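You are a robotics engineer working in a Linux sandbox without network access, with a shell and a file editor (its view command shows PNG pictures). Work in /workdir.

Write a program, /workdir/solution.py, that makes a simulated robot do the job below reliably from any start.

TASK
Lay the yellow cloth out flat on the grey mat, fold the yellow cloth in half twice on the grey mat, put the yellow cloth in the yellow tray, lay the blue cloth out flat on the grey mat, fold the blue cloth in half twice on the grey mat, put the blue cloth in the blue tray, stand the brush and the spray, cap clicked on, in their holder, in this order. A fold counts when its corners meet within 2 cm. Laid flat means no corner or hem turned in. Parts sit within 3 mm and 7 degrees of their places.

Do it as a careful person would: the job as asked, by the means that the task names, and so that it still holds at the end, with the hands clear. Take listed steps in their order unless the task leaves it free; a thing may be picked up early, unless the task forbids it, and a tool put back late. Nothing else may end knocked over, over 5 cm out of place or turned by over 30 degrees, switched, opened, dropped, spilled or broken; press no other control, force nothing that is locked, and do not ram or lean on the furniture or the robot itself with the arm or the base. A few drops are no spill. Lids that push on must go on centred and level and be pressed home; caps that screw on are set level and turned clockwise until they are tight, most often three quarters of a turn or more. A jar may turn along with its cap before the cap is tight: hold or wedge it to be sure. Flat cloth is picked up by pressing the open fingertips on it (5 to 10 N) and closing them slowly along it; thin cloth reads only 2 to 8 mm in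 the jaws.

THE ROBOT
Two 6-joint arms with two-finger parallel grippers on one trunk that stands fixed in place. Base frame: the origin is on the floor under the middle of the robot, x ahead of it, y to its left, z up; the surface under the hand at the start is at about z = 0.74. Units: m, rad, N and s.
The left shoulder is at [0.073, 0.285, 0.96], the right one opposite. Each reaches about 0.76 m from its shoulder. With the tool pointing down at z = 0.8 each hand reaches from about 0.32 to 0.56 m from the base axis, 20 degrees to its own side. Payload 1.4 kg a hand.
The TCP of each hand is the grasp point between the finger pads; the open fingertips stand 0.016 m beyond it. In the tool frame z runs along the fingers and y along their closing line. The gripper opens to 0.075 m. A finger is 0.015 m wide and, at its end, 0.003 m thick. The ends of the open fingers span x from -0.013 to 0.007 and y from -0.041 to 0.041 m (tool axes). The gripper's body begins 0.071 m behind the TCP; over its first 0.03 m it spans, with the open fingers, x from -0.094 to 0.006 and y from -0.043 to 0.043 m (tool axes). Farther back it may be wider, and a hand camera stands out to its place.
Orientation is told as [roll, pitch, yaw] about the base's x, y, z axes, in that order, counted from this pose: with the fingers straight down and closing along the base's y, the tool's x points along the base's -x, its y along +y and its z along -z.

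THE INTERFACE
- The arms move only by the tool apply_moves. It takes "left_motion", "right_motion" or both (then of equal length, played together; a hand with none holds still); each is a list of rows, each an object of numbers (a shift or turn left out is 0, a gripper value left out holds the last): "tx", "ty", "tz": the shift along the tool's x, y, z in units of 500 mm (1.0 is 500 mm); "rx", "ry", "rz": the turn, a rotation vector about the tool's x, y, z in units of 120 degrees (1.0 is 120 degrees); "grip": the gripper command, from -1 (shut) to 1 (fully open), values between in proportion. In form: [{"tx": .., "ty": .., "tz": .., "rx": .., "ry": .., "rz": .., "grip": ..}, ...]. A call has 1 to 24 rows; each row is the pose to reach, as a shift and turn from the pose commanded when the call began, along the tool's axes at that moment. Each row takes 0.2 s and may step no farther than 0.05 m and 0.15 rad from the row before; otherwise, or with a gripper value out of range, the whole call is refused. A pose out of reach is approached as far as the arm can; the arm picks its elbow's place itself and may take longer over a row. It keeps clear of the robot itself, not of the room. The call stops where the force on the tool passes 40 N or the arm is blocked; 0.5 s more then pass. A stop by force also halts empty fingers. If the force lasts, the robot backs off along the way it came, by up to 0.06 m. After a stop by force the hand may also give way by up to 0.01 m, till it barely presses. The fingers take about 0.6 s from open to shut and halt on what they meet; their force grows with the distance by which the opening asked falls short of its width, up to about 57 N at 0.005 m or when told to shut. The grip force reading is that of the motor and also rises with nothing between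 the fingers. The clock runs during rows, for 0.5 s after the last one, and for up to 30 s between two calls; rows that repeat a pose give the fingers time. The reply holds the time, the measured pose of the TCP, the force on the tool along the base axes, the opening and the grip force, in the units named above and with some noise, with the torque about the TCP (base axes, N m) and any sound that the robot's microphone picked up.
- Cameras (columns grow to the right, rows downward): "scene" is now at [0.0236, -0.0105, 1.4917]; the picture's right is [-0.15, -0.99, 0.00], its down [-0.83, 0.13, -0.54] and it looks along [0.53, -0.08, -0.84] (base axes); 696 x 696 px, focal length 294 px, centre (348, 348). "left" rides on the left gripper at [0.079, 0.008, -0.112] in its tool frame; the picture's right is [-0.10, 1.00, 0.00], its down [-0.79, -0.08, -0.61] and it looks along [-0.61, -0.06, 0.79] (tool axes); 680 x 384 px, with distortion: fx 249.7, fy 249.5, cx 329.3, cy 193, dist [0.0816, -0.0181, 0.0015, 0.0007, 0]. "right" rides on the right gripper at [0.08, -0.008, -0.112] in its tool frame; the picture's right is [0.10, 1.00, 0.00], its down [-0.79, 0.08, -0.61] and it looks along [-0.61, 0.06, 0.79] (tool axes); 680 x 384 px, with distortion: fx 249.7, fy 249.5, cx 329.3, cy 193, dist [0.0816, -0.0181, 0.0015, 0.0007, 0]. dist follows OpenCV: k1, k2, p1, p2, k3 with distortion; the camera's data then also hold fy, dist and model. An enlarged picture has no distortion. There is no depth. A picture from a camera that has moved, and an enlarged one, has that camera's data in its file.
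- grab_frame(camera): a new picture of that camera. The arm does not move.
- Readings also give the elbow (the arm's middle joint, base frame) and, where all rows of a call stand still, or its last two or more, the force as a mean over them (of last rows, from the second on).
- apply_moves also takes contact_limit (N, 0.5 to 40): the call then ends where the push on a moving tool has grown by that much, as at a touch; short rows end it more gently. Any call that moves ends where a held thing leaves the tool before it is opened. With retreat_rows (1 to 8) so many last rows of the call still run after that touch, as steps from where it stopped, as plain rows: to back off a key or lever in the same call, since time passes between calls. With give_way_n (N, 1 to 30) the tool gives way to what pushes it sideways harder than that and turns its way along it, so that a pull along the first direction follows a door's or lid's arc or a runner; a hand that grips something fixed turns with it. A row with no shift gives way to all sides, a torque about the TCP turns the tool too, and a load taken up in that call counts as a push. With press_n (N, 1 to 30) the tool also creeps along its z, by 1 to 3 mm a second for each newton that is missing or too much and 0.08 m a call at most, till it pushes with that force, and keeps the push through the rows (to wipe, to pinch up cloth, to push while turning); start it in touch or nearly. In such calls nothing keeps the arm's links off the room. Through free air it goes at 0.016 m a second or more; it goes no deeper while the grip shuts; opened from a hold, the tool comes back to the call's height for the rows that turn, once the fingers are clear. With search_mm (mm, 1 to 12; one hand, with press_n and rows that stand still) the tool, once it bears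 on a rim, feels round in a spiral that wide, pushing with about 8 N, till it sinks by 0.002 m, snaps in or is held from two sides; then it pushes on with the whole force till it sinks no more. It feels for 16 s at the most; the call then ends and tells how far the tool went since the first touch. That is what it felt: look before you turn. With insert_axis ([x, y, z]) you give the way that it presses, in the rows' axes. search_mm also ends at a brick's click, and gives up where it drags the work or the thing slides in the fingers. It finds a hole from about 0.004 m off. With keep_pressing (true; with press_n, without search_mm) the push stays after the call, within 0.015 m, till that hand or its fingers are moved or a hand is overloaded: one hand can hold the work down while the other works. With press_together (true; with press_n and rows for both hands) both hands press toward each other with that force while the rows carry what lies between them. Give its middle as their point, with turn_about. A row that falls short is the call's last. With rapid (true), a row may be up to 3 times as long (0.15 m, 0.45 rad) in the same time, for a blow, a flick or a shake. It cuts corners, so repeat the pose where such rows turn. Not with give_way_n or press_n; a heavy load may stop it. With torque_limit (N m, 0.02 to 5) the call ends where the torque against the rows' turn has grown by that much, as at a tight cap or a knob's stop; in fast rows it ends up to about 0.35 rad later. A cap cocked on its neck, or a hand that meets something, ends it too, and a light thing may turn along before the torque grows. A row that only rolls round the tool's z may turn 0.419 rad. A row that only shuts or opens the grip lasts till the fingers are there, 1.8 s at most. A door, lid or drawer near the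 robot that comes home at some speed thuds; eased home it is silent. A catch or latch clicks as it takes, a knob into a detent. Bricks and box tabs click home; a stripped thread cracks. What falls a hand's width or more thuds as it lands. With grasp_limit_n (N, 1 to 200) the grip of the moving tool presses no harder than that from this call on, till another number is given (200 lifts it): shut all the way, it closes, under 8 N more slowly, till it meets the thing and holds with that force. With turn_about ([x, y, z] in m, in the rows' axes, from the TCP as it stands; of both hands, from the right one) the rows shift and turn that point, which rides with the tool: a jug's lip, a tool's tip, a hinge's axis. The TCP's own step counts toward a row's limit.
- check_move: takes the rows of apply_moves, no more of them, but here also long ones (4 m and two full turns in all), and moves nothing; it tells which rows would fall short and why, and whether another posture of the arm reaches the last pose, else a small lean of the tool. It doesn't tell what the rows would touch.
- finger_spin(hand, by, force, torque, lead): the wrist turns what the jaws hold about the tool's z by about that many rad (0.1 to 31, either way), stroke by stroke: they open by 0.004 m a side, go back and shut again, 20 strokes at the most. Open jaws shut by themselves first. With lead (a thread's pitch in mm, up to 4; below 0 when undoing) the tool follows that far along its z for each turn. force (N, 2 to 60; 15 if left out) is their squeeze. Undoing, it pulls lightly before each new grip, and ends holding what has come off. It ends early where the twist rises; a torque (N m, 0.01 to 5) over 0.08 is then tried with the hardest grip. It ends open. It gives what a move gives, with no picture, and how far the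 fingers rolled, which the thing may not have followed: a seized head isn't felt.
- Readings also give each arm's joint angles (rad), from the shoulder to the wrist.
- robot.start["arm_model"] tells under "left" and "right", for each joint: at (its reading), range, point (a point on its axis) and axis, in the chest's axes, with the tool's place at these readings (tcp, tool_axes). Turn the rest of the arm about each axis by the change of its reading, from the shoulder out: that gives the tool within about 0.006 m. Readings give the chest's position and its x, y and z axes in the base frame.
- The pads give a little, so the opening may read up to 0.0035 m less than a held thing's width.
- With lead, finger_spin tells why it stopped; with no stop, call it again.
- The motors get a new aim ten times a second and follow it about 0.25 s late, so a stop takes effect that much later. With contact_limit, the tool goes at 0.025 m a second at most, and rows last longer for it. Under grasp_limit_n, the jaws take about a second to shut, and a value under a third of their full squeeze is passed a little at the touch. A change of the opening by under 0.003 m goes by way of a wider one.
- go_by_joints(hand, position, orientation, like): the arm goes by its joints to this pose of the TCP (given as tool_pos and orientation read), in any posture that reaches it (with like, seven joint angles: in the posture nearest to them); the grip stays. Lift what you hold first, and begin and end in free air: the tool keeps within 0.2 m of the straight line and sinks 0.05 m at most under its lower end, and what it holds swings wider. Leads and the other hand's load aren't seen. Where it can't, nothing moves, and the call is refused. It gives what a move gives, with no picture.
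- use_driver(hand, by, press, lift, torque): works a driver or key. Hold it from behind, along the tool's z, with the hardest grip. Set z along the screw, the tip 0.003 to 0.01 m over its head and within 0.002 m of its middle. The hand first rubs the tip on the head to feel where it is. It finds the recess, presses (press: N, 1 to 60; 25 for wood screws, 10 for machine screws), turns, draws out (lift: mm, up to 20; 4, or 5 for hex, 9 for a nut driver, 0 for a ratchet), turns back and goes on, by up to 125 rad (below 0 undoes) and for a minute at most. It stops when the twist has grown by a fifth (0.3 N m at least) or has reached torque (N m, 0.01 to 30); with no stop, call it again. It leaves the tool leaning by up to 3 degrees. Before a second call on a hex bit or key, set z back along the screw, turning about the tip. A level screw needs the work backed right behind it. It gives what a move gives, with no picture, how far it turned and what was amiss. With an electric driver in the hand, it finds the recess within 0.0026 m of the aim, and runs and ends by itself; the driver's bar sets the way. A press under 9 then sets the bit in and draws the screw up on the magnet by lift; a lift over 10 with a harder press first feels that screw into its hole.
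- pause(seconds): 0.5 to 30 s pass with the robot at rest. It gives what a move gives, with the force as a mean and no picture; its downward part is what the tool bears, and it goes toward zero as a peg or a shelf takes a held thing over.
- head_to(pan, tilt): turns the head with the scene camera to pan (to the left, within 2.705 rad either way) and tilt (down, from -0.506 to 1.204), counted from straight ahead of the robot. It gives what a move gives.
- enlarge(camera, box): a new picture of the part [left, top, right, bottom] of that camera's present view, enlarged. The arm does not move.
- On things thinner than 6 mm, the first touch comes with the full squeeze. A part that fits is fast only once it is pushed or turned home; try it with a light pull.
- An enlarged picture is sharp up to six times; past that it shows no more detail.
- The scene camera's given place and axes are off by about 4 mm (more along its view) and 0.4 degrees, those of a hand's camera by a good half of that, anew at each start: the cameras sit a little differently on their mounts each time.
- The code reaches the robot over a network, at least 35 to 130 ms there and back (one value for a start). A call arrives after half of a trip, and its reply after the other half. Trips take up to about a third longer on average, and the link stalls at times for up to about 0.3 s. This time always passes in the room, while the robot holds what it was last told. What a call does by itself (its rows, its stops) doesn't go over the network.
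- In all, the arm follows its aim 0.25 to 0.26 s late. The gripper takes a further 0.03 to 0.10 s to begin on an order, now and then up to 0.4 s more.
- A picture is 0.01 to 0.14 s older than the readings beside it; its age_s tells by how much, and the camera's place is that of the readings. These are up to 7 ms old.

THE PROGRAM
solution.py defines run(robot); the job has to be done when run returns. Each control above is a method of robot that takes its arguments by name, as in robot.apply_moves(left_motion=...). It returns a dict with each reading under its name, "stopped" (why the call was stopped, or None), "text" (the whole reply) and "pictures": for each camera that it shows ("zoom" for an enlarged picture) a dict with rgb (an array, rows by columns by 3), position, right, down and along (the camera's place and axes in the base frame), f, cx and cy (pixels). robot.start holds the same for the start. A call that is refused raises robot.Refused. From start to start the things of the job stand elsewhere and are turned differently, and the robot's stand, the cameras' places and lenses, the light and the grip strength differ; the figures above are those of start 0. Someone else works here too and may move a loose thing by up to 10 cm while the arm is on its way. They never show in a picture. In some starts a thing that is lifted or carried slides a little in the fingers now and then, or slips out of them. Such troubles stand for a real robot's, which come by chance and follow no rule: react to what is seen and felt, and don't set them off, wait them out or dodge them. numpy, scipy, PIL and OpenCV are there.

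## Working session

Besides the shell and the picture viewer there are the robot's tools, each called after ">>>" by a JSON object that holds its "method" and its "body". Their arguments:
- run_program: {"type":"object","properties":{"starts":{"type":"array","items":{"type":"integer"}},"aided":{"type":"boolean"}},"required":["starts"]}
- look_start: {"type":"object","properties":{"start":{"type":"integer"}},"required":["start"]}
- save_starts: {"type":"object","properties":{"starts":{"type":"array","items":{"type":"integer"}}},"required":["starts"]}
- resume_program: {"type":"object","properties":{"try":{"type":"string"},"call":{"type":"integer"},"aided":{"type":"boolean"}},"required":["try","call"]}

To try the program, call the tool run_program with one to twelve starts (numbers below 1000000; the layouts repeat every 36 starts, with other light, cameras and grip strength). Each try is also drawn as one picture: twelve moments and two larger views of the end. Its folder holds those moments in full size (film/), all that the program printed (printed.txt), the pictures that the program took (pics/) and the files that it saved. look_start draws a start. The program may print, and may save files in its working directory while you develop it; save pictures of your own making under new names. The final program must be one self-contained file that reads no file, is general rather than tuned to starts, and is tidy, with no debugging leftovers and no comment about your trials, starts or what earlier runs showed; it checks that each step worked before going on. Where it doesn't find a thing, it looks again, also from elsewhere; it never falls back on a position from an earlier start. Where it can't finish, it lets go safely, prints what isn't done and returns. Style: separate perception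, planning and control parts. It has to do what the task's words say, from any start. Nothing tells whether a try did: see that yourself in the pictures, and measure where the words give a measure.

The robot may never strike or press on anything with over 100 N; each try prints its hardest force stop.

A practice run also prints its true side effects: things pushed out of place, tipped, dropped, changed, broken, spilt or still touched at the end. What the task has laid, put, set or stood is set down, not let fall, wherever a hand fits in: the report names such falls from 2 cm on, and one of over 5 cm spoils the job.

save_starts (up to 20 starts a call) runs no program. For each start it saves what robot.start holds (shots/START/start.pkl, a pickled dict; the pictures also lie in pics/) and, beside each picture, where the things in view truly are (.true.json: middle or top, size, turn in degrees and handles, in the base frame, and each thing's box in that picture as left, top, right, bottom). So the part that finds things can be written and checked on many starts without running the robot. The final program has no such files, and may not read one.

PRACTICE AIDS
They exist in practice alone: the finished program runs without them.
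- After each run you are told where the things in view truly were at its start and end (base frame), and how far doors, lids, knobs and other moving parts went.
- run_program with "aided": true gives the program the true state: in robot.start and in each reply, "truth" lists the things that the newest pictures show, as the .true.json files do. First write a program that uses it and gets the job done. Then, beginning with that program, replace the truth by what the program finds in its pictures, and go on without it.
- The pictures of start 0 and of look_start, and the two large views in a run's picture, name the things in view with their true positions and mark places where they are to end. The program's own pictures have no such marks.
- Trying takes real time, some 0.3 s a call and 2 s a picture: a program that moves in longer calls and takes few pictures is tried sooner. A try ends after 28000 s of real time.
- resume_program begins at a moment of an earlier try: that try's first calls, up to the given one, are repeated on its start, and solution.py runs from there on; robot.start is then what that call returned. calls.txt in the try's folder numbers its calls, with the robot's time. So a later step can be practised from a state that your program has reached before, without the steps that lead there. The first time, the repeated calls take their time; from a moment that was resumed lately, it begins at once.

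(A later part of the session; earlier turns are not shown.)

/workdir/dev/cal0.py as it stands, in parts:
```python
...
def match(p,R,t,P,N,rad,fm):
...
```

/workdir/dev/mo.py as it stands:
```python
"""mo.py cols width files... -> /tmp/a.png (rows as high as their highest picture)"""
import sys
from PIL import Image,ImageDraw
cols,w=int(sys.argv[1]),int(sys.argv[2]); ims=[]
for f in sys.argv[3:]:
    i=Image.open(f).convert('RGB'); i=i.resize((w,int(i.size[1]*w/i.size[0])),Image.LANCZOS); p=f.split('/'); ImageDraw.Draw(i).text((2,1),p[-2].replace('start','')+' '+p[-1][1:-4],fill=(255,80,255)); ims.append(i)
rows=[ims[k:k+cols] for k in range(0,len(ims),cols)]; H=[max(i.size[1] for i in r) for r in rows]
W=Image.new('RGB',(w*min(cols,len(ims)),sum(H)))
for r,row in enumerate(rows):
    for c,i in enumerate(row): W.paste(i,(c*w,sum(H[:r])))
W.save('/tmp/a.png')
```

View /tmp/a.png

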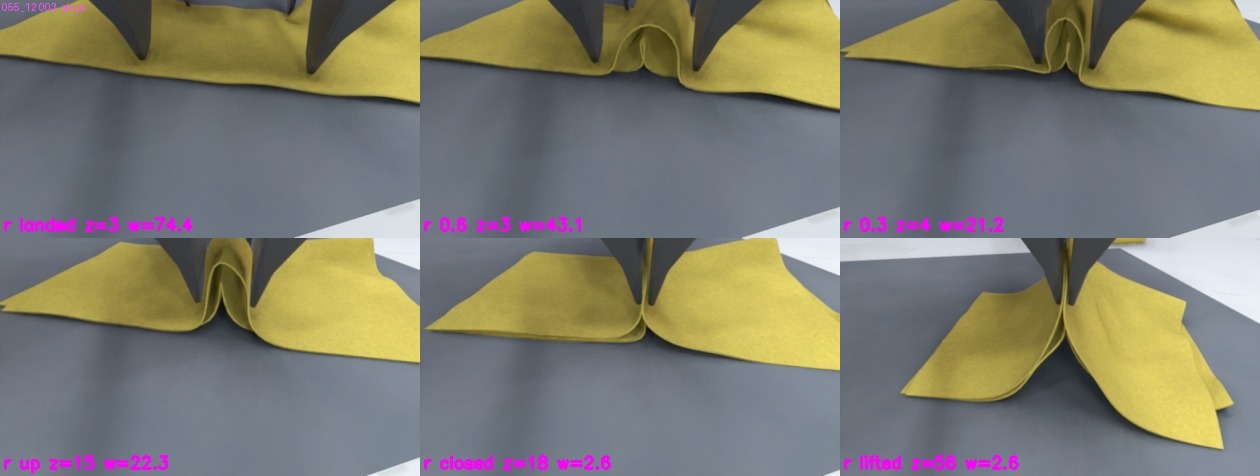

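```bash
cd /workdir && cat dev/hist.py; python3 dev/hist.py 054; grep -n -i "cap\|STEP\|FAILED" runs/054_start63/log.txt | cut -c1-200 | head -70
```

```text
import sys,glob,re
for d in sorted(glob.glob(f'/workdir/runs/{sys.argv[1]}_start*'),key=lambda d:int(d.split('start')[1].split('_')[0])):
    out=[]
    for l in open(d+'/log.txt'):
        m=re.match(r'SEEN (\w+) (\w+) d(\d+) A=(\d+).*t=(\d+)',l)
        if m: out.append(f"{m[2][:11]}:{m[4]}")
        elif l.startswith('STATE') and l[6]!='0': out[-1]+='='+'LFHQS'[int(l[6])]
        elif l.startswith('FORCED'): out[-1]+='!'
        elif l.startswith(('FAILED','DONE','Traceback')): out.append(l.strip()[:34])
        elif 'DISTURBED' in l: out.append('DIST')
        elif 'flaps' in l: out.append('<'+''.join(re.findall(r'flaps (\w)\w+ \[(.*?)\]',l)[0]).replace('.','')+'>')
        elif l.startswith('   !') and 'left the tool' not in l: out.append('{'+l[5:50].strip()+'}')
    print(d.split('start')[1],' '.join(out))
36 heap:292 drag:548 stretch:537 hang:530 stretch:526 stretch:529 hang:630 corner_wipe:627 turn:546 corner_wipe:547 hang:605 stretch:622=F fold1:329=H fold2:184 span:175 hang:182 drag:219 hang:217 span:205 hang:167 drag:264 {366 apply_moves stopped in row 3 (right hand)} span:327 hang:393 drag:182 span:324 FAILED time
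41 heap:181 unhook:94 drag:186 {77 apply_moves None ['the right forearm leant} {78 apply_moves None ['the right forearm leant} span:173 hang:377 unhook:150 drag:201 span:213 hang:287 drag:208 drag:215 {209 apply_moves stopped in row 2 (left hand):} span:428 hang:470 hang:427 unhook:184 hang:193 unhook:124 drag:116 unhook:150 drag:216 {364 apply_moves stopped in row 2 (right hand)} span:266 FAILED time
44 heap:303 drag:310 drag:560 shift:596 stretch:617 stretch:617 corner_wipe:614 turn:513 corner_wipe:513 hang:539 stretch:551 hang:585 stretch:571 hang:567 stretch:567 hang:610 stretch:618 corner_wipe:619 turn:486 corner_wipe:480 hang:571 stretch:615 corner_wipe:607 corner_wipe:597 turn:457 corner_wipe:458 hang:625 FAILED time
47 {89 apply_moves None ['heard: snap']} heap:182 drag:425 hang:558 stretch:529 hang:620=F fold1:323 hang:351 hang:270 span:259 hang:359 drag:200 span:183 {335 apply_moves stopped in row 5 (left hand):} hang:158 drag:176 span:324 hang:262 drag:243 span:271 hang:260 FAILED time
48 heap:307 drag:556 {63 apply_moves right hand out of reach, appro} {64 apply_moves right hand out of reach, appro} stretch:621 {77 apply_moves right hand out of reach, appro} stretch:633 corner_wipe:629 turn:517 corner_wipe:515 hang:641=F fold1:334=H fold2:197 span:178 drag:228 hang:294 span:282 hang:228 drag:212 hang:237 span:254 hang:230 hang:364 drag:207 span:248 drag:215 FAILED time
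49 heap:175 unhook:133 drag:223 hang:508 stretch:500 hang:620=F fold1:316=H fold2:165 hang:150 span:136 drag:256 span:310 hang:321 drag:249 span:461 hang:471 shift:476 stretch:474 hang:549 {342 apply_moves right hand out of reach, appr} stretch:543 corner_wipe:549 corner_wipe:548 hang:545 FAILED time
54 {97 apply_moves None ['heard: snap']} heap:179 unhook:129 drag:122 drag:163 span:149 hang:164 unhook:121 span:346 hang:410 hang:578 stretch:621 shift:625=F fold1:324=H fold2:194 span:388 {383 apply_moves stopped in row 5 (left hand):} hang:426 hang:596 stretch:605 FAILED time
59 heap:293 drag:492 hang:587 stretch:628=F fold1:316=H fold2:182 span:172 drag:197 drag:143 drag:183 span:171 hang:277 drag:241 hang:277 hang:283 {304 apply_moves left hand out of reach, appro} span:331 unhook:152 span:143 drag:191 span:220 unhook:134 FAILED time
63 FAILED the cap is not clicked on t heap:279 drag:623 hang:604 stretch:635 turn:545 corner_pull:532 corner_wipe:533 hang:586 stretch:628 corner_wipe:627 turn:466 hang:628=F fold1:319=H fold2:189 span:174 drag:330 span:393 hang:442 hang:424 FAILED time
64 {96 apply_moves None ['heard: snap']} heap:304 drag:514 stretch:619 hang:632=F fold1:330=H fold2:172 span:146 drag:223 hang:296 span:247 hang:252 hang:242 hang:301 drag:331 hang:316 hang:294 span:250 drag:263 FAILED time
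67 {92 apply_moves None ['heard: snap']} heap:164 drag:359 span:426 hang:647 corner_wipe:643=F fold1:319=H fold1:301 hang:277 hang:325 hang:249 hang:261 span:271 hang:201 hang:223 drag:252 span:279 drag:186 span:182 FAILED time
71 heap:204 unhook:151 drag:194 span:253 hang:309 hang:397 hang:622 stretch:614 corner_wipe:614 hang:634 hang:641=F fold1:326=H fold2:197 span:397 hang:494 hang:175 drag:212 span:279 unhook:173 hang:194 span:186 drag:181 span:227 FAILED time
7:look {'brush': 'err[0.9, -0.8, 0.0] tilt0', 'spray': 'err[11.2, -7.7, 0.0] tilt0', 'cap': 'err[0.3, -0.5, 0.5] tilt0'} [#37 t=42.6 real=77]
27:look {'brush': 'err[2.4, -0.3, -1.0] tilt0', 'spray': 'err[12.6, -8.8, 0.0] tilt0', 'cap': 'err[0.3, -0.5, 0.5] tilt0'} [#74 t=78.6 real=145]
28:STEP OK [#74 t=78.6 real=145]
29:look {'brush': 'err[2.4, -0.3, -1.0] tilt0', 'spray': 'err[11.6, -8.0, 0.0] tilt0', 'cap': 'err[0.1, -0.5, 0.5] tilt0'} [#75 t=78.6 real=147]
30:  sight cap expected err[0.1, -0.5, 0.5] tilt0 seen ([-0.5, -1.2, 0.0], 'err[-0.3, -1.7, 0.5] tilt0', 0.97)
31:  sight cap expected err[-0.3, -1.7, 0.5] tilt0 seen ([0.4, 1.5, 0.0], 'err[0.1, -0.2, 0.5] tilt0', 0.93)
32: took cap [ 1.9 -0.4 20.9] [-0.192  0.002 -0.981] r [ 0.389 -0.425] z=4.1 tilt=0.1 w=22.7 g=60 F=[ 2. -1.  2.] t=89.7 #85
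34:  held cap expected err[-20.1, 4.5, -21.9] tilt4 seen None
38:look {'brush': 'err[2.4, -0.3, -1.0] tilt0', 'spray': 'err[12.5, -8.7, 0.0] tilt0', 'cap': 'err[0.0, -0.4, 0.5] tilt0'} [#97 t=103.3 real=191]
39:  sight cap expected err[0.0, -0.4, 0.5] tilt0 seen ([-1.0, -1.2, 0.0], 'err[-1.0, -1.7, 0.5] tilt0', 0.97)
40:  sight cap expected err[-1.0, -1.7, 0.5] tilt0 seen ([0.7, 1.3, 0.0], 'err[-0.3, -0.4, 0.5] tilt0', 0.9)
41: took cap [ 5.8  0.4 21.3] [-0.205 -0.002 -0.979] r [ 0.393 -0.427] z=5.2 tilt=-0.1 w=22.7 g=60 F=[ 1. -1.  1.] t=112.5 #106
43:  held cap expected err[-13.1, 3.1, -12.8] tilt3 seen ([2.7, -0.1, 0.0], 'err[-10.4, 3.0, -12.8] tilt3', 0.56)
47:look {'brush': 'err[2.4, -0.3, -1.0] tilt0', 'spray': 'err[10.8, -7.5, 0.0] tilt0', 'cap': 'err[2.1, -2.0, -2.6] tilt0'} [#118 t=126.0 real=229]
54:look {'brush': 'err[2.4, -0.3, -1.0] tilt0', 'spray': 'err[0.5, -0.5, 0.0] tilt2', 'cap': 'err[0.6, -0.7, 0.5] tilt0'} [#134 t=147.7 real=258]
55:  sight cap expected err[-23.4, -57.7, 0.5] tilt0 seen None
56:look {'brush': 'err[2.4, -0.3, -1.0] tilt0', 'spray': 'err[0.6, -0.5, 0.0] tilt2', 'cap': 'err[0.7, -0.9, 0.5] tilt0'} [#139 t=155.0 real=270]
57:FAILED the cap is not clicked on the spray
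58:look {'brush': 'err[2.4, -0.3, -1.0] tilt0', 'spray': 'err[0.5, -0.6, 0.0] tilt2', 'cap': 'err[0.5, -1.0, 0.5] tilt0'} [#140 t=155.0 real=272]
71:look {'brush': 'err[2.4, -0.3, -1.0] tilt0', 'spray': 'err[1.9, -0.3, -1.0] tilt0', 'cap': 'err[0.5, -1.0, 0.5] tilt0'} [#165 t=180.3 real=318]
72:STEP OK [#165 t=180.3 real=318]
73:look {'brush': 'err[2.4, -0.3, -1.0] tilt0', 'spray': 'err[1.9, -0.3, -1.0] tilt0', 'cap': 'err[0.8, -0.7, 0.5] tilt0'} [#166 t=180.3 real=321]
224:FAILED time
```

```bash
cd /workdir && cat src/75_itemhand.py src/85_itemjob.py src/47_itemplan.py
```

```text
# ----------------------------------------------------------------------------
# Control: taking and setting down round things
# ----------------------------------------------------------------------------

class ItemHand(Hands):
    """Works with one hand, and takes the last millimetres from that hand's camera."""

    NUDGES = (0, 0, 1, -1, 2, -2, 0, 3, -3)  # along the camera's view, in which it is the least sure
    HOVER, RUN_UP = 0.004, 0.014

    def pose(self):
        return self.motion.pose(ITEM_HAND)

    def move(self, *poses, **options):
        return self.motion.move({ITEM_HAND: poses}, **options)

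    def settle(self, pose, reach):
        self.motion.settle({ITEM_HAND: pose}, reach=reach, turn=0.01, tries=2)

    def grips(self, kind):
        return abs(self.motion.width(ITEM_HAND) - 2 * kind.radius) < 0.006

    def sight(self, body, reach=0.015):
        """The thing as the hand's camera sees it near where it is thought to be, or None; and the picture."""
        view = self.cameras.close_up(ITEM_HAND, body.box(0.01))
        level = body.foot[2] - TABLE if body.stands else 0.0
        seen = find_body(view, body.kind, level=level, lying=not body.stands, near=(body.middle, reach), least=0.45)
        if seen and seen.axis @ body.axis < 0:
            seen = Body(seen.kind, 2 * seen.middle - seen.foot, -seen.axis)
        SIGHT(self, view, body, seen)  #DEV
        return seen, view

    def take(self, body, plan):
        """Grasp the thing. Returns it in the tool's axes, or None with the hand drawn back."""
        opening = 2 * body.kind.radius + JAW_PLAY
        seen = self.approach({ITEM_HAND: plan.before}, {ITEM_HAND: opening}) and (body if plan.blind else self.sight(body)[0])
        if not seen:
            return None
        shift = seen.middle - body.middle
        if not self.move(plan.before.moved(shift), plan.grasp.moved(shift), speed=0.1):
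            seen = seen if plan.blind else self.sight(seen, 0.006)[0] or seen
            self.settle(plan.grasp.moved(seen.middle - body.middle), 0.0015)
            held = in_hand(seen, self.pose())
            if norm(held.foot - in_hand(body, plan.grasp).foot) < 0.012:
                self.motion.grip({ITEM_HAND: 2 * body.kind.radius + 0.005})
                self.motion.grip({ITEM_HAND: 0.0}, grasp_limit_n=FREE_GRIP)
            DBG(' took', body.kind.name, (held.foot * 1e3).round(1), held.axis.round(3), STATE(self.motion))
            if self.grips(body.kind):
                return Body(body.kind, held.foot * [1, 0, 1], unit(held.axis * [1, 0, 1]))
            self.motion.grip({ITEM_HAND: opening})
        self.move(plan.before.moved(shift), speed=0.1)
        return None

    def look_at_held(self, held):
        """The held thing where the camera sees its foot now."""
        body = carried(held, self.pose())
        view = self.cameras.close_up(ITEM_HAND, body.box(0.01))
        foot = fit_ring(view, own_mask(view, body), body.foot, held.kind.radius)
        SIGHT(self, view, body, None if foot is None else replace(body, foot=foot), 'held')  #DEV
        return held if foot is None else in_hand(replace(body, foot=foot), self.pose())

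    def lower(self, held, end, depth):
        """Come down to just over a rim that is so high, again and again till the foot is true to this pose, and go on down to it."""
        goal, aim, hover = carried(held, end).foot, np.zeros(3), end.moved((depth + self.HOVER) * UP)
        for _ in range(4):
            self.move(hover.moved(aim + self.RUN_UP * UP), hover.moved(aim), speed=0.05)
            miss = goal - carried(held, self.pose()).foot
            DBG('  hover', (miss * 1e3).round(1), STATE(self.motion))
            if self.pose().p[2] > hover.p[2] + 0.007:
                return
            if norm(miss[:2]) < 0.0007:
                break
            aim += miss * [0.8, 0.8, 0]
        self.move(self.pose().moved((miss[2] - 0.002) * UP), speed=0.03, leads={ITEM_HAND: self.motion.lead(ITEM_HAND)})
        DBG('  down', ((goal - carried(held, self.pose()).foot) * 1e3).round(1), STATE(self.motion), TRUTH(self, carried(held, self.pose())))

    def set_in(self, held, plan, find_place):
        """Whether the held thing is home on its seat; where it catches, it is lifted and aimed anew."""
        seat, above, snaps = plan.seat, plan.way[-1], self.motion.snaps
        if not seat.is_narrow:
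            self.move(placing(held, seat.foot - 0.002 * UP, above.R), speed=0.04)
            return self.grips(held.kind)
        for nudge in self.NUDGES:
            if not self.grips(held.kind):
                return False
            held, place = self.look_at_held(held), find_place()
            if place is None:
                return False
            end = placing(held, place + nudge * seat.play * unit(above.R[:, 0] * [1, 1, 0]), above.R)
            self.lower(held, end, seat.rim - seat.floor)
            AFTER_DOWN(self, held, find_place)  #DEV
            if self.pose().p[2] - end.p[2] < 0.55 * (seat.rim - seat.floor) and (not seat.force or self.click(seat.force, end, snaps)):
                return self.grips(held.kind)
            self.move(self.pose().moved((seat.entry - seat.rim) * UP / 2), end.moved((seat.entry - seat.floor) * UP), speed=0.06)
        return False

    def click(self, force, end, snaps):
        """Press straight down, harder if need be. Returns whether one more snap is heard, or it stands firm at its end."""
        arm, start, pose = self.motion.arms[ITEM_HAND], self.motion.command[ITEM_HAND], self.pose()
        for push in (force, 1.5 * force):
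            self.motion.play({ITEM_HAND: [(start.led(arm.give(pose, -share * push * UP)), 0.0) for share in (0.4, 0.7, 1.0, 1.0, 0.5, 0.1)]})
            DBG('  pushed', push, ((self.pose().p - pose.p) * 1e3).round(1), STATE(self.motion))
            if self.motion.snaps > snaps:
                return True
        return abs(self.pose().p[2] - end.p[2]) < 0.003

    def release(self, kind, after):
        """Take the load off the thing, open, and draw the fingers clear."""
        self.motion.play({ITEM_HAND: [(self.motion.reading(ITEM_HAND), 0.0)]})
        now = self.pose()
        self.motion.grip({ITEM_HAND: 2 * kind.radius + JAW_PLAY}, 2)
        DBG('  released', ((self.pose().p - now.p) * 1e3).round(1), STATE(self.motion))
        self.move(now.moved(after), speed=0.1)

    def transfer(self, body, plan, find_place=None):
        """Take the thing to its seat, or else back to where it was. Returns whether it is home."""
        held, home, rise = self.take(body, plan), False, 0.0
        if held:
            start = self.pose()
            self.move(*plan.way, speed=0.15)
            DBG(' carried', STATE(self.motion))
            home = self.grips(body.kind) and self.set_in(held, plan, find_place)
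            if home:
                self.release(body.kind, plan.after)
            elif self.grips(body.kind):
                self.move(*plan.way[::-1], start.moved(0.01 * UP), speed=0.15)
                self.move(start.moved(-0.002 * UP), speed=0.04)
                self.release(body.kind, plan.before.p - plan.grasp.p)
            else:
                self.motion.grip({ITEM_HAND: 2 * body.kind.radius + JAW_PLAY})
                rise = 0.07
        self.park([ITEM_HAND], rise)
        return home

# ----------------------------------------------------------------------------
# The job: brush, cap and spray
# ----------------------------------------------------------------------------

class ItemJob:
    """Stands the brush and the capped spray in their holder."""

    ATTEMPTS = 6

    def __init__(self, motion, cameras, room):
        self.cameras, self.room, self.hand = cameras, room, ItemHand(motion, cameras, room)
        self.holder, self.bodies, self.view = None, {}, None
        self.misses = Counter()  # how often in a row a thing has not been got home
        self.clicked = False

    def locate(self, view, kind):
        """The thing in its socket or on the spray, or else standing or lying on the table; or None."""
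        if self.holder and kind in SOCKETS and stands_in(view, kind, socket_place(self.holder, kind)):
            return Body(kind, socket_seat(self.holder, kind).foot, UP)
        hidden, guesses = np.zeros(view.rgb.shape[:2], np.uint8), [(False, 0.8), (True, 0.8), (False, 0.55), (True, 0.6)]
        if kind is CAP:
            worn = SPRAY in self.bodies and cap_on(view, self.bodies[SPRAY])
            if worn:
                return worn
            for body in self.bodies.values():
                hidden |= hull_mask(view, body.box(0.0))
            guesses = [(False, 0.75), (True, 0.8)]
        if self.misses[kind] % 3 == 2:
            guesses.insert(0, (True, 0.75))
        return next(filter(None, (find_body(view, kind, hidden, lying=lying, least=least) for lying, least in guesses)), None)

    def note(self, view):
        """Enter the holder and the things that this picture shows, unless they are known already."""
        self.holder = self.holder or find_holder(view)
        for kind in (BRUSH, SPRAY, CAP):
            body = kind not in self.bodies and self.locate(view, kind)
            if body:
                self.bodies[kind] = body

    def look(self):
        """Find what the scene camera shows, and keep the arms clear of it from now on."""
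        self.view = self.cameras.scene(self.room.mat.place([[-0.22, -0.1], [0.22, -0.1], [-0.22, -0.64], [0.2, -0.64]]))
        self.bodies = {}
        self.note(self.view)
        self.enter()
        SAVE('items', self.view)
        DBG('look', {k.name: TRUTH(self.hand, b) for k, b in self.bodies.items()}, NOW(self.hand.motion))

    def enter(self):
        things = {kind.name: body.balls() for kind, body in self.bodies.items()}
        things["clutter"] = clutter_balls(self.view, self.room.mat, self.bodies.values())
        things["holder"] = holder_balls(self.holder) if self.holder else []
        for name in (BRUSH.name, SPRAY.name, CAP.name, "clutter", "holder"):
            self.room.things.pop(name, None)
        self.room.things.update({name: balls for name, balls in things.items() if len(balls)})

    def find(self, *kinds):
        """Look for these things and the holder: from the head, then with the arm aside, then from the hand."""
        self.look()
        for x, y, yaw in ((-0.12, -0.12, 0.5), (-0.1, -0.3, -0.6), (-0.12, -0.48, 0.2)):
            if self.holder and all(kind in self.bodies for kind in kinds):
                break
            point = np.maximum(at(self.room.mat.place([x, y]), 0.26), [0.3, -1.0, 0.0])
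            hold = reachable_hold(self.room, ITEM_HAND, point, yaw)
            if hold and self.hand.approach({ITEM_HAND: hold.pose()}, {ITEM_HAND: FULL_OPENING}):
                self.note(self.cameras.scene(self.room.mat.place([0.0, -0.37]), 0.3))
                self.note(self.cameras.whole(ITEM_HAND))
                self.enter()
            self.hand.park([ITEM_HAND])
        missing = [kind.name for kind in kinds if kind not in self.bodies] + ["holder"] * (not self.holder)
        if missing:
            raise Failed("not found: " + ", ".join(missing))
        return [self.bodies[kind] for kind in kinds]

    def socket_seen(self, kind):
        corners = self.holder.place(SQUARE * (HOLDER_HALF + 0.01))
        view = self.cameras.close_up(ITEM_HAND, [at(corner) for corner in corners])
        holder = find_holder(view, self.holder)
        SAVE('holder', view)
        DBG('  holder', holder and (((holder.middle - self.holder.middle) * 1e3).round(1), round(np.degrees(holder.yaw), 1)))
        return socket_seat(holder or self.holder, kind).foot

    def collar_seen(self):
        spray, view = self.hand.sight(self.bodies[SPRAY])
        DBG('  collar', spray and ((cap_place(view, spray) - spray.foot - CAP_SEAT * UP) * 1e3).round(1))
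        return spray and cap_place(view, spray)

    def make_room(self, body):
        """Set the thing aside, or else the nearest other one that is not home."""
        free = [other for other in self.bodies.values() if other.foot[2] < TABLE + 0.001 or not other.stands]
        for other in sorted(free, key=lambda other: (self.misses[other.kind], norm(other.foot - body.foot))):
            plan = plan_setting_aside(self.room, other, self.bodies.values())
            if plan:
                DBG(' aside', other.kind.name, plan.seat.foot, plan.blind)
                self.hand.transfer(other, plan)
                return
        raise Failed(f"the hand has no way to the {body.kind.name}")

    def bring(self, body, seat, find_place):
        """Take the thing to its seat, or make room for that. Returns whether it is home."""
        plan = plan_transfer(self.room, body, seat)
        home = bool(plan) and self.hand.transfer(body, plan, find_place)
        if not plan:
            self.make_room(body)
        self.misses[body.kind] = 0 if home else self.misses[body.kind] + 1
        return home

    def stand_in_holder(self, kind):
        for attempts_left in range(self.ATTEMPTS, -1, -1):
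            body, = self.find(kind)
            if body.stands and norm(body.foot[:2] - socket_place(self.holder, kind)) < 0.003:
                return
            if attempts_left:
                self.bring(body, socket_seat(self.holder, kind), lambda: self.socket_seen(kind))
        raise Failed(f"the {kind.name} does not stand in the holder")

    def put_cap_on(self):
        for attempts_left in range(self.ATTEMPTS, -1, -1):
            spray, cap = self.find(SPRAY, CAP)
            if self.clicked and norm(cap.foot - spray.foot) < COLLAR_TOP + 0.001 and cap.foot[2] > spray.foot[2] + 0.05:
                return
            if attempts_left and spray.stands:
                self.clicked = self.bring(cap, cap_seat(spray), self.collar_seen)
            elif attempts_left:
                self.make_room(spray)
        raise Failed("the cap is not clicked on the spray")



# ----------------------------------------------------------------------------
# Planning: moving the brush, the spray and its cap
# ----------------------------------------------------------------------------

ITEM_HAND, ITEM_GAP, JAW_PLAY = "right", 0.004, 0.022
STEEPEST = -0.35  # the lean below which the hand's camera sees a standing thing only from its top


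@dataclass
class Seat:
    """Where a thing's foot is to stand; heights are above the table."""
    foot: np.ndarray
    rim: float  # where it catches if it is off its place
    entry: float  # from where it goes straight down
    play: float = 0.0025  # by how much it may be off and still go home
    on: tuple = ()  # the name of the thing that it goes onto
    force: float = 0.0  # that presses it home

    @property
    def floor(self):
        return self.foot[2] - TABLE

    @property
    def is_narrow(self):
        return self.rim > self.floor


def socket_seat(holder, kind):
    return Seat(at(socket_place(holder, kind), HOLDER_FLOOR), HOLDER_RIM, HOLDER_RIM + 0.015)


def cap_seat(spray):
    base = spray.foot[2] - TABLE
    return Seat(spray.foot + CAP_SEAT * UP, base + COLLAR_TOP, base + NOZZLE_TOP + 0.014, 0.0014, (SPRAY.name,), 20.0)


@dataclass
class Transfer:
    """How the hand takes a round thing and brings it upright over its place."""
    before: Pose
    grasp: Pose
    way: list
    after: np.ndarray  # the shift by which the hand leaves
    seat: Seat
    blind: bool  # whether the hand's camera may not know the thing from there


def holder_balls(holder):
    return np.vstack([[[*at(socket_place(holder, kind) + radius * along(angle), HOLDER_RIM - 0.002), 0.001]
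                       for angle in np.arange(0, 2 * np.pi, 0.5)] for kind, (_, radius) in SOCKETS.items()])


def in_hand(body, pose):
    """The thing in the tool's axes."""
    return Body(body.kind, pose.R.T @ (body.foot - pose.p), pose.R.T @ body.axis)


def carried(held, pose):
    return Body(held.kind, pose.p + pose.R @ held.foot, pose.R @ held.axis)


def placing(held, foot, axes):
    """The pose, turned nearly like axes, at which the held thing stands upright with its foot there."""
    axes = rot(np.cross(axes @ held.axis, UP)) @ axes
    return Pose(foot - axes @ held.foot, axes)


def grasps(room, body):
    """Poses that take the thing across its axis, with their costs and the hand's lean once the thing stands."""
    middle = body.foot + body.kind.grip_height * body.axis
    if body.stands:
        bearing = azimuth(room, ITEM_HAND, middle)
        return [(0.1 * turn ** 2 + 2 * (lean - 0.2) ** 2, Pose(middle, tool_axes(bearing + turn, lean)), lean)
                for turn in np.arange(-1.8, 1.9, 0.3) for lean in np.arange(-0.6, 0.9, 0.1)]
    return [(abs(lean - 0.8), Pose(at(middle, 0.02), tool_axes(heading(way * body.axis), -way * lean)), way * (np.pi / 2 - lean))
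            for way in (1, -1) for lean in np.arange(0.3, 1.2, 0.1)]


def tightness(room, kind, poses, ignore):
    """A cost for the hand's nearness to things and to its joints' ends at these poses; None if it cannot be there."""
    margin = min(room.arms[ITEM_HAND].margin(pose) for pose in poses)
    if margin < 0.08:
        return None
    gap = min(room.gap(ITEM_HAND, pose, 2 * kind.radius + JAW_PLAY, ignore) for pose in poses)
    return None if gap < ITEM_GAP else 60 * max(0.0, 0.018 - gap) + 2 * max(0.0, 0.2 - margin)


def leaving(room, kind, pose, ignore):
    """The cheapest shift that takes the open fingers clear of the thing they are around, and its cost; or None."""
    options = []
    for share in (1.0, 0.5, 0.0):
        shift = unit(UP - share * (UP + pose.R[:, 2])) * (kind.height - kind.grip_height + 0.03)
        cost = tightness(room, kind, [pose, pose.moved(shift / 2), pose.moved(shift)], ignore)
        options += [] if cost is None else [(cost + 0.1 * (1 - share), shift)]
    return min(options, key=lambda option: option[0], default=None)


def carrying(room, held, grasp, above, ignores):
    """The lowest way from the grasp to the pose above the place that keeps hand and thing clear; or None."""
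    others = np.vstack([balls for name, balls in room.things.items() if name != held.kind.name])
    for height in np.arange(0.035, 0.14, 0.02):
        rises = [max(0.0, TABLE + height - carried(held, pose).foot[2]) for pose in (grasp, above)]
        ends = [room.raised(ITEM_HAND, pose, rise * UP, least=ITEM_GAP, ignore=ignore)
                for pose, rise, ignore in zip((grasp, above), rises, ignores)]
        if not all(ends):
            return None
        for bulge in (0.0, 0.04, 0.08):
            outward = np.r_[bulge * along(azimuth(room, ITEM_HAND, (grasp.p + above.p) / 2)), 0.0]
            way = [ends[0].towards(ends[1], share).moved(4 * share * (1 - share) * outward) for share in np.linspace(0, 1, 9)]
            if all(clearance(carried(held, pose).balls(), others) > 0.002 for pose in way[1:-1]) and \
                    room.allows(ITEM_HAND, *way[1:-1], least=0.008, opening=2 * held.kind.radius, ignore=[held.kind.name]):
                return way[::2] + [above]
    return None


def plan_transfer(room, body, seat):
    """Take the thing and stand it on its seat; or None."""
    kind, at_seat, entry = body.kind, (body.kind.name, *seat.on), (seat.entry - seat.floor) * UP
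    at_start = at_seat if body.foot[2] > TABLE + 0.03 else (kind.name,)  # the things that the hand may come close to
    bearing, options, plans = azimuth(room, ITEM_HAND, seat.foot), [], []
    for cost, grasp, lean in grasps(room, body):
        before = (lean > STEEPEST or not seat.is_narrow) and leaving(room, kind, grasp, at_start)
        options += [(cost + before[0], grasp, before[1], lean)] if before else []
    for cost, grasp, before, lean in sorted(options, key=lambda option: option[0])[:25]:
        if len(plans) >= 3:
            break
        held, ends = in_hand(body, grasp), []
        for turn in np.arange(-1.8, 1.9, 0.3):
            end = placing(held, seat.foot, tool_axes(bearing + turn, lean))
            swing = norm(rot_vector(end.R @ grasp.R.T))
            above = tightness(room, kind, [end.moved(entry)], at_seat) if swing < 2.8 else None
            after = above is not None and leaving(room, kind, end, at_seat)
            ends += [(after[0] + above + 0.1 * turn ** 2 + 0.1 * swing, end, after[1])] if after else []
        for more, end, after in sorted(ends, key=lambda option: option[0])[:3]:
            way = carrying(room, held, grasp, end.moved(entry), (at_start, at_seat))
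            if way and all(room.way_in({ITEM_HAND: pose}) is not None for pose in (grasp.moved(before), end.moved(after))):
                plans.append((cost + more, Transfer(grasp.moved(before), grasp, way, after, seat, body.stands and lean < STEEPEST)))
                break
    return min(plans, key=lambda plan: plan[0])[1] if plans else None


def plan_setting_aside(room, body, others):
    """Stand the thing on the free table beside the mat, where the hand has room; or None."""
    places = [room.mat.place([x, y]) for y in (-0.21, -0.29) for x in (-0.01, -0.06, -0.11)]
    places += [room.mat.place([x, -0.1]) for x in (0.0, -0.08)] * (body.kind is not CAP)
    plans = (plan_transfer(room, body, Seat(at(place), 0.0, 0.03)) for place in places
             if place[0] > 0.31 and all(norm(other.foot[:2] - place) > 0.075 for other in others))
    return next(filter(None, plans), None)
```

```bash
cd /workdir && sed -n 28,57p runs/054_start63/log.txt | cut -c1-190; f() { ls runs/054_start$1/d*.jpg | grep -v "arch\|sight\|held" | awk -v s="$2" '$0 ~ s {p=1} p' | head -$3; }; python3 dev/mo.py 8 200 $(f 47 fold1 12) $(f 67 fold1 12) $(f 64 fold2 12) $(f 48 fold2 12)
```

```text
STEP OK [#74 t=78.6 real=145]
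look {'brush': 'err[2.4, -0.3, -1.0] tilt0', 'spray': 'err[11.6, -8.0, 0.0] tilt0', 'cap': 'err[0.1, -0.5, 0.5] tilt0'} [#75 t=78.6 real=147]
  sight cap expected err[0.1, -0.5, 0.5] tilt0 seen ([-0.5, -1.2, 0.0], 'err[-0.3, -1.7, 0.5] tilt0', 0.97)
  sight cap expected err[-0.3, -1.7, 0.5] tilt0 seen ([0.4, 1.5, 0.0], 'err[0.1, -0.2, 0.5] tilt0', 0.93)
 took cap [ 1.9 -0.4 20.9] [-0.192  0.002 -0.981] r [ 0.389 -0.425] z=4.1 tilt=0.1 w=22.7 g=60 F=[ 2. -1.  2.] t=89.7 #85
 carried r [ 0.531 -0.382] z=104.9 tilt=0.9 w=22.7 g=60 F=[-5.  1.  0.] t=93.1 #86
  held cap expected err[-20.1, 4.5, -21.9] tilt4 seen None
  sight spray expected err[11.6, -8.0, 0.0] tilt0 seen None
  collar None
  released [-0.1 -0.1 -0.2] r [ 0.39  -0.427] z=3.9 tilt=0.1 w=44.4 g=0 F=[ 0. -0.  0.] t=99.7 #94
look {'brush': 'err[2.4, -0.3, -1.0] tilt0', 'spray': 'err[12.5, -8.7, 0.0] tilt0', 'cap': 'err[0.0, -0.4, 0.5] tilt0'} [#97 t=103.3 real=191]
  sight cap expected err[0.0, -0.4, 0.5] tilt0 seen ([-1.0, -1.2, 0.0], 'err[-1.0, -1.7, 0.5] tilt0', 0.97)
  sight cap expected err[-1.0, -1.7, 0.5] tilt0 seen ([0.7, 1.3, 0.0], 'err[-0.3, -0.4, 0.5] tilt0', 0.9)
 took cap [ 5.8  0.4 21.3] [-0.205 -0.002 -0.979] r [ 0.393 -0.427] z=5.2 tilt=-0.1 w=22.7 g=60 F=[ 1. -1.  1.] t=112.5 #106
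 carried r [ 0.537 -0.384] z=110.1 tilt=0.0 w=22.7 g=60 F=[ 6. -1.  2.] t=115.8 #107
  held cap expected err[-13.1, 3.1, -12.8] tilt3 seen ([2.7, -0.1, 0.0], 'err[-10.4, 3.0, -12.8] tilt3', 0.56)
  sight spray expected err[12.5, -8.7, 0.0] tilt0 seen None
  collar None
  released [ 0.   0.2 -0.1] r [ 0.392 -0.427] z=5.1 tilt=0.0 w=44.7 g=0 F=[ 1. -1.  0.] t=122.3 #115
look {'brush': 'err[2.4, -0.3, -1.0] tilt0', 'spray': 'err[10.8, -7.5, 0.0] tilt0', 'cap': 'err[2.1, -2.0, -2.6] tilt0'} [#118 t=126.0 real=229]
 aside spray [ 0.5243 -0.1003  0.74  ] False
  sight spray expected err[10.8, -7.5, 0.0] tilt0 seen ([-7.7, 8.2, 0.0], 'err[3.1, 0.7, 0.0] tilt0', 1.0)
  sight spray expected err[3.1, 0.7, 0.0] tilt0 seen ([-1.0, 1.5, 0.0], 'err[2.1, 2.2, 0.0] tilt0', 1.0)
 took spray [13.8 -1.3 44.2] [-0.296  0.    -0.955] r [ 0.53  -0.367] z=28.0 tilt=0.2 w=30.9 g=60 F=[-0. -1.  2.] t=135.8 #127
 carried r [ 0.527 -0.097] z=60.8 tilt=0.1 w=30.9 g=60 F=[3. 1. 1.] t=139.6 #128
  released [-1.6 -0.7 -0.2] r [ 0.526 -0.097] z=28.8 tilt=0.3 w=53.3 g=0 F=[-2. -0. -1.] t=143.3 #131
look {'brush': 'err[2.4, -0.3, -1.0] tilt0', 'spray': 'err[0.5, -0.5, 0.0] tilt2', 'cap': 'err[0.6, -0.7, 0.5] tilt0'} [#134 t=147.7 real=258]
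  sight cap expected err[-23.4, -57.7, 0.5] tilt0 seen None
look {'brush': 'err[2.4, -0.3, -1.0] tilt0', 'spray': 'err[0.6, -0.5, 0.0] tilt2', 'cap': 'err[0.7, -0.9, 0.5] tilt0'} [#139 t=155.0 real=270]
FAILED the cap is not clicked on the spray
```

View /tmp/a.png

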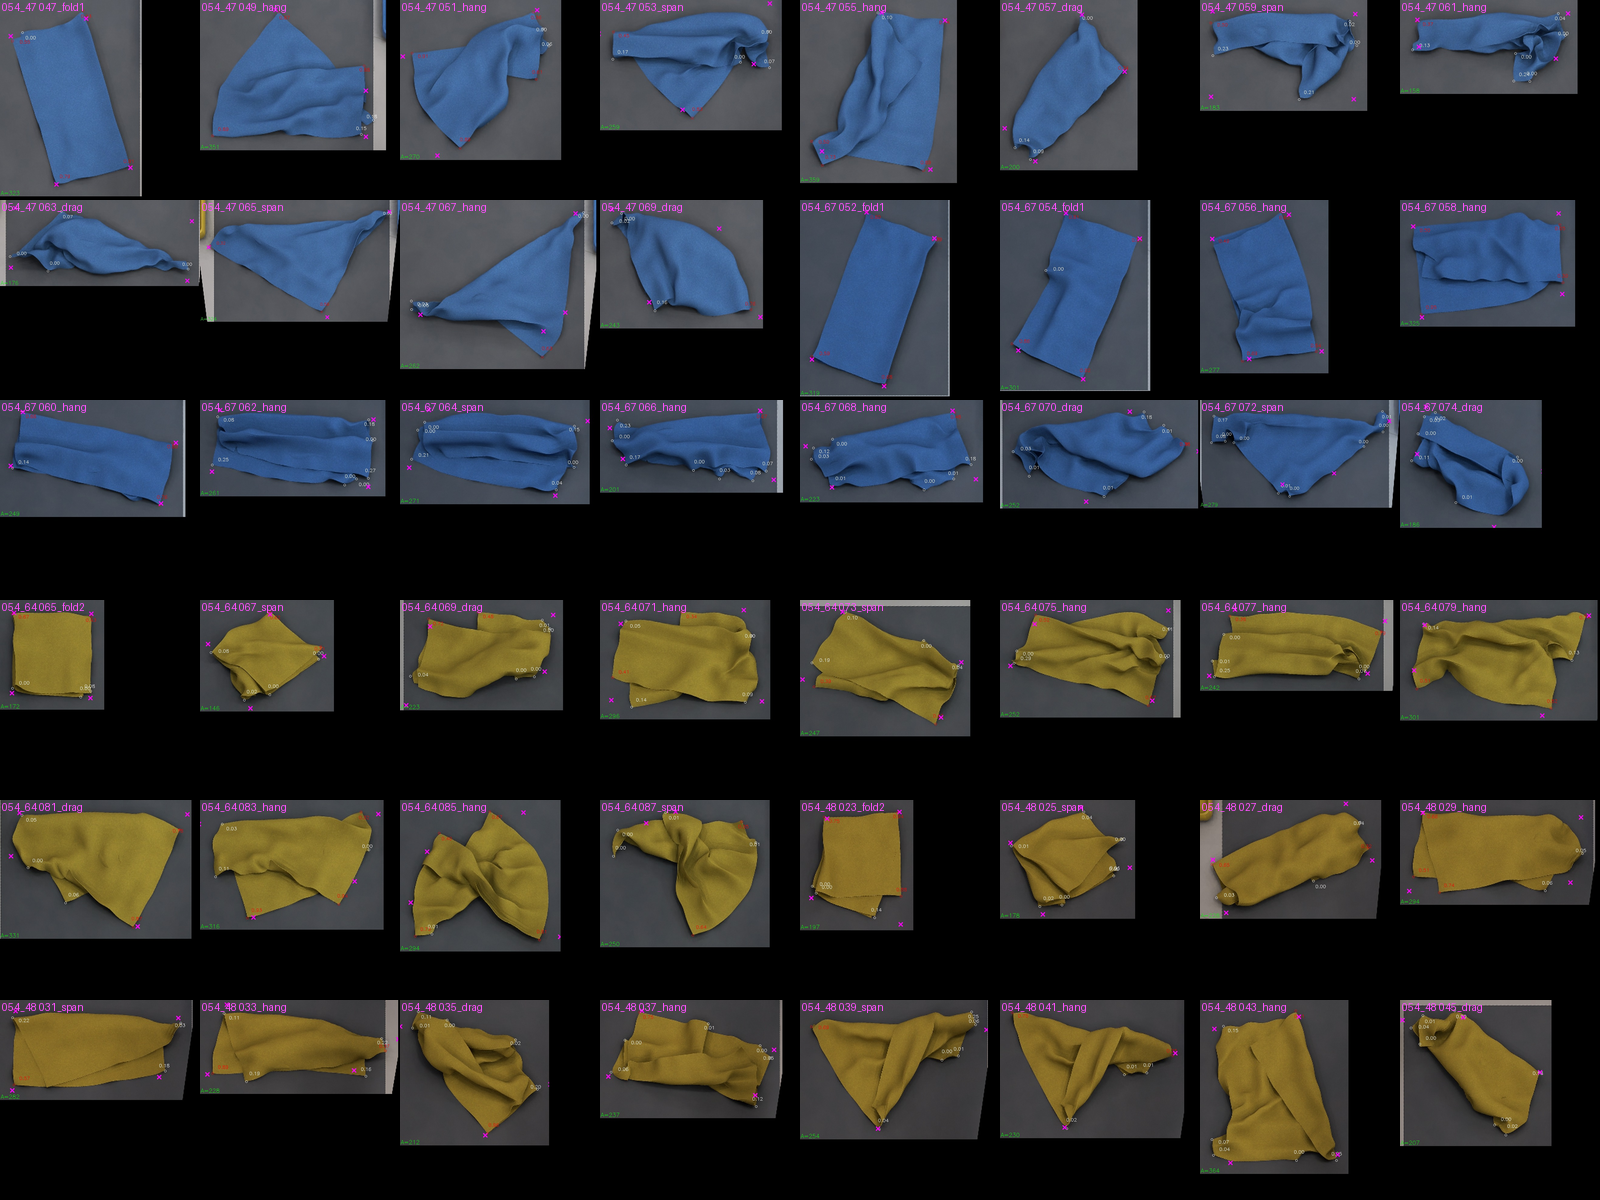

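```bash
cd /workdir && python3 dev/hist.py 048 | sed 's/{[^}]*}//g; s/corner_//g' | cut -c1-420; python3 dev/hist.py 049 | sed 's/{[^}]*}//g; s/corner_//g' | cut -c1-420; cat > dev/widths.py <<'EOF'
import glob,re,sys,collections
R=collections.defaultdict(list)
for f in glob.glob('/workdir/runs/054_*/log.txt')+glob.glob('/workdir/runs/04[89]_*/log.txt'):
    ws=None; A=0
    for l in open(f):
        if l.startswith((' carried',' arch')) and (ws is None or l.startswith(' arch')): ws=[float(x) for x in re.findall(r'w=([\d.]+)',l)]
        m=re.match(r'SEEN (\w+) (\w+) d(\d+) A=(\d+)',l)
        if m:
            if ws and max(ws)<15:
                k=m[2]+(' from flat' if A>560 else ' ->open' if int(m[4])>480 else ' ->shut') if m[2] in('hang','drag','span') else m[2]
                R[k].append(tuple(ws))
            ws=None; A=int(m[4])
for k,v in R.items(): print(k,len(v),' '.join('/'.join(map(str,w)) for w in v[:45]))
EOF
python3 dev/widths.py
```

```text
0 heap:293 drag:550 stretch:594 stretch:630 wipe:628 turn:481 wipe:480 hang:638=F fold1:333 hang:327 hang:312 hang:367 span:419 hang:599! fold1:338 FAILED time
1 heap:168 drag:591 stretch:591 wipe:591 turn:522 hang:613 stretch:617 stretch:586 stretch:624 hang:618 hang:592 stretch:594! fold1:336 hang:289 hang:312 FAILED time
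2 heap:266 drag:596 hang:640 hang:626 stretch:641 hang:556 stretch:638 hang:622 stretch:643 hang:637 hang:626! fold1:288 hang:248 FAILED time
4 heap:220 drag:586 shift:583 hang:601 stretch:632=F fold1:325=H <l105 101> <r121 101> fold2:182!=S DONE [#163 t=229.3 real=688] heap:306 drag:503 hang:609 stretch:629=F fold1:328=H <l119 101> <r 93 101> fold2:186 FAILED time
5 heap:292 drag:310 drag:309 drag:584 hang:562   hang:629 wipe:629 hang:631 hang:638  hang:637 hang:634=F fold1:333=H <l107 103> <r111 105> fold2:180 FAILED time
6 heap:288 drag:496 stretch:587 hang:644=F fold1:326=H hang:297 hang:323 hang:315 hang:290 span:368 hang:518 hang:519 stretch:521 FAILED time
7 heap:198 unhook:113 drag:275  hang:520 stretch:538 stretch:540 hang:506 stretch:518 stretch:529 hang:552 stretch:582 hang:616 stretch:629=F fold1:325=H <l67 97> <r 99 101> fold2:216 FAILED time
8 heap:178 drag:447 hang:615 stretch:619 wipe:619 hang:646=F fold1:329=H <l107 101> <r 93 103> fold2:173 span:317 hang:560 hang:637=F fold1:327=H <l 97 105> <r93 99> fold2:174=Q=S DONE [#279 t=431.0 real=1202]
9 heap:302 drag:517 hang:633 wipe:631=F fold1:330 hang:278 hang:357 hang:612 stretch:619 wipe:622 turn:509 hang:624! fold1:321=H <l109  89> <r 99 105> fold2:182 span:197 FAILED time
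12 heap:305 drag:620 wipe:622 shift:634=F fold1:326=H <l103 119> <r93 99> fold2:192 span:181 drag:224 span:335 hang:302 unhook:181 span:166 drag:219 hang:169 FAILED time
14 heap:150 drag:306 hang:620=F fold1:329=H <l103 103> <r 99 105> fold2:175!=S DONE [#140 t=195.8 real=663] heap:268 drag:567 stretch:615 stretch:618 hang:646=F fold1:335=H <l123 113> <r101  99> fold2:176!=S DONE [#262 t=376.4 real=1193]
24 heap:146 drag:340 span:280 hang:316 drag:298 span:469 hang:526 hang:556 hang:589 hang:542 stretch:577 stretch:578 hang:520 FAILED time
2 FAILED the brush does not stand in  heap:266 drag:592 hang:619 stretch:641=F fold1:320 drag:292 span:416 hang:625! fold1:319=H  <l121 111> <r107 129> fold2:195 FAILED time
5 heap:180 unhook:121 drag:284   span:232 unhook:175 span:211 hang:257 drag:211   hang:223 span:236 unhook:163 span:260 FAILED time 
11 FAILED the cap is not clicked on t FAILED the hand has no way to the  heap:183 drag:431 hang:630=F fold1:320=H <l105  89> <r105 103> fold2:172=Q stowed:168=S DONE blue [#216 t=319.1 real=881] heap:282 drag:614 hang:632=F fold1:332=H <l107 101> <r101  99> fold2:176 span:202 drag:213 FAILED time
13 FAILED the cap is not clicked on t FAILED the spray does not stand in heap:248 drag:596 hang:593 stretch:631 wipe:629 turn:522 wipe:520 hang:641 wipe:639=F fold1:322=H <l109 109> <r87 89> fold2:182 span:176 FAILED time
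16  heap:291 drag:304 drag:564 stretch:601 shift:626 hang:644 wipe:640 turn:483 wipe:482 hang:630 hang:628 stretch:638 wipe:639=F fold1:330 hang:323 FAILED time
18 FAILED the cap is not clicked on t heap:309 drag:569 hang:593 stretch:600 hang:630 stretch:645 wipe:643=F fold1:333=H <l107  99> <r103 101> fold2:174 hang:368 hang:555 stretch:602! fold1:330=H <l109 107> <r115  99> fold2:222 FAILED time
21  heap:285 drag:488 hang:638 wipe:638 wipe:633 turn:559 wipe:558 hang:628 stretch:637 hang:627=F fold1:328=H <l111 107> <r83 87> fold2:172 span:165 drag:177 span:306 FAILED time
27 FAILED the cap is not clicked on t heap:278 drag:625 hang:606 stretch:636 turn:552 pull:537 wipe:539 hang:628! fold1:331 FAILED time
28  FAILED the cap is not clicked on t heap:302 heap:395 drag:621 hang:556 hang:576 stretch:611 hang:563 stretch:578 stretch:586 hang:574 stretch:572 hang:505 hang:553 FAILED time
31  heap:331 drag:553 stretch:614 shift:627 wipe:623 turn:482 wipe:481 hang:593 stretch:586 stretch:602 hang:630! fold1:328=H <l119  93> <r81 87> fold2:181  span:151 FAILED time
32  heap:171 drag:359 hang:403 unhook:184 span:227 hang:247 drag:217 span:260 hang:541 stretch:552 stretch:551 hang:563 stretch:606! fold1:317=H <l105  89> <r111 109> fold2:168=Q FAILED time
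35 heap:203 unhook:133 drag:289 hang:307 hang:462 hang:554 hang:596 stretch:624 wipe:623! fold1:328=H <l109  91> <r 93 103> fold2:195 FAILED time 
unhook 19 2.4 8.7 2.0 1.9 2.0 2.1 2.8 2.7 2.4 7.8 2.2 2.3 1.8 2.5 2.0 1.9 2.1 2.0 1.9
drag ->shut 56 2.7 3.3 1.8 3.7 2.1 2.1 2.5 2.2 3.2 2.5 1.6 1.6 1.8 2.4 2.0 2.0 1.8 2.3 1.8 2.2 1.7 0.5 1.8 2.7 2.5 1.8 1.9 2.3 1.9 1.7 2.4 1.7 1.8 2.0 2.2 3.4 1.6 1.9 1.7 1.3 2.3 1.5 1.7 2.1 1.4
span ->shut 62 2.4/2.3 2.3/1.9 3.7/2.6 2.2/2.4 2.2/2.1 2.1/3.9 2.4/3.4 2.9/2.3 3.0/4.2 2.3/2.7 2.1/2.1 2.4/2.0 2.3/1.8 2.3/1.8 1.9/2.2 2.9/2.0 2.0/1.9 1.7/3.2 3.1/2.1 2.0/2.3 2.3/4.1 2.5/1.8 1.9/2.0 1.8/3.0 2.7/2.4 1.9/2.6 2.5/2.5 2.2/1.9 2.5/2.2 2.8/2.3 2.4/2.1 2.0/2.2 1.4/2.5 2.3/2.7 2.4/2.0 2.3/2.4 1.8/4.3 1.7/2.2 3.4/3.9 2.3/2.1 3.6/2.5 2.7/2.3 2.0/3.1 3.0/2.2 4.2/1.5
hang ->shut 70 3.9/3.8 1.9/1.9 3.1/2.1 2.0/1.7 2.2/1.8 1.8/2.0 3.8/2.1 1.7/1.8 2.1/2.5 7.4/2.8 1.6/2.4 2.4/2.0 2.2/3.0 2.0/1.9 1.6/2.1 2.0/1.7 2.2/2.2 3.1/2.9 2.0/1.8 1.9/2.4 1.5/2.8 2.3/2.0 2.6/4.6 2.0/2.2 1.9/2.9 2.3/1.9 1.8/4.0 2.3/2.7 2.0/3.4 2.7/1.8 3.4/3.9 2.8/2.2 2.6/1.4 2.4/3.5 2.8/2.2 2.3/2.6 2.0/2.5 2.4/1.9 1.9/2.2 0.0/1.8 2.7/2.7 2.8/4.3 2.1/2.5 2.2/2.8 2.3/2.8
hang ->open 56 1.7/1.7 2.2/2.0 1.8/1.9 1.9/1.6 1.9/1.7 1.8/1.9 1.8/1.9 2.3/2.1 2.5/1.9 2.0/3.0 1.5/2.0 1.7/1.7 2.2/3.4 1.8/1.7 2.0/1.7 1.8/1.6 1.7/2.3 1.8/1.8 1.9/1.6 1.6/2.2 1.8/2.3 2.1/1.8 1.9/1.4 2.1/1.6 2.3/2.3 1.6/1.9 1.8/2.0 2.2/2.0 2.5/1.8 1.9/1.9 1.6/1.6 1.8/1.9 1.9/1.8 2.0/2.2 1.9/1.8 1.6/2.5 1.6/1.5 1.9/1.7 1.6/2.0 1.7/1.8 1.9/1.7 2.0/1.6 1.5/1.9 1.9/2.1 2.3/1.4
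fold1 40 2.0/1.7 1.8/1.6 1.7/1.6 2.0/1.8 2.2/1.9 1.6/1.9 2.0/2.1 1.6/2.0 1.9/2.2 2.2/2.2 2.2 1.3/1.8 1.8/2.0 2.1/2.2 1.6/1.9 1.8/2.1 1.6/1.9 1.9/1.6 2.9/1.6 2.2/1.7 1.7/2.1 2.2/2.2 2.2/2.2 1.9/1.8 1.8/2.2 1.8/2.1 1.8/2.3 1.7/2.5 1.8/1.8 1.7/1.7 1.7/2.4 1.8/2.2 1.9/2.3 1.6/2.1 1.9/1.8 1.6/1.3 1.9/2.1 1.6/1.9 1.8/2.4 2.2/2.1
fold2 28 1.9/2.4 2.3/1.6 1.8/2.9 1.6/2.1 2.2/2.0 3.1/1.9 2.0/1.7 2.2/3.1 2.4/1.9 2.7/2.3 1.8/1.9 2.1/2.0 2.0/1.9 1.9/1.7 1.8/2.2 3.4/2.6 2.4/2.0 3.7/2.5 1.5/1.8 2.9/2.1 2.9/2.2 1.4/4.1 1.4/2.2 2.2/2.3 2.0/2.2 3.1/2.4 2.3/6.1 1.8/7.7
drag ->open 25 1.8 1.8 1.6 1.8 2.0 1.8 2.3 2.0 1.9 1.6 1.5 1.9 2.1 2.1 1.6 2.1 1.6 1.9 1.7 1.6 2.2 1.6 1.8 1.5 2.0
hang from flat 41 1.9/1.6 1.8/1.9 1.6/1.9 1.8/1.7 1.8/1.8 1.9/1.7 2.1/1.9 1.7/2.0 2.1/1.6 2.2/1.8 1.6/1.7 1.8/1.5 1.8/2.0 1.9/1.2 1.9/1.6 1.6/1.6 1.7/1.7 1.9/1.8 1.7/1.8 1.7/2.0 2.0/1.6 2.1/1.8 2.1/1.8 2.4/1.9 1.7/2.0 1.9/2.0 1.6/1.9 1.7/1.4 2.0/1.8 2.2/1.9 1.9/1.9 1.7/1.5 9.6/1.7 1.6/2.1 1.8/1.8 2.0/1.9 2.4/1.9 1.7/1.8 2.1/2.0 2.4/1.7 2.0/2.0
turn 15 2.0/2.0 1.9/1.4 10.3/2.3 2.3/2.4 1.8/2.4 1.9/2.2 1.8/1.7 2.1/2.0 2.4/2.8 1.8/1.7 1.6/1.5 1.9/1.6 1.6/2.0 1.7/1.9 1.9/11.0
stowed 1 2.4
heap 2 2.3 2.9
```

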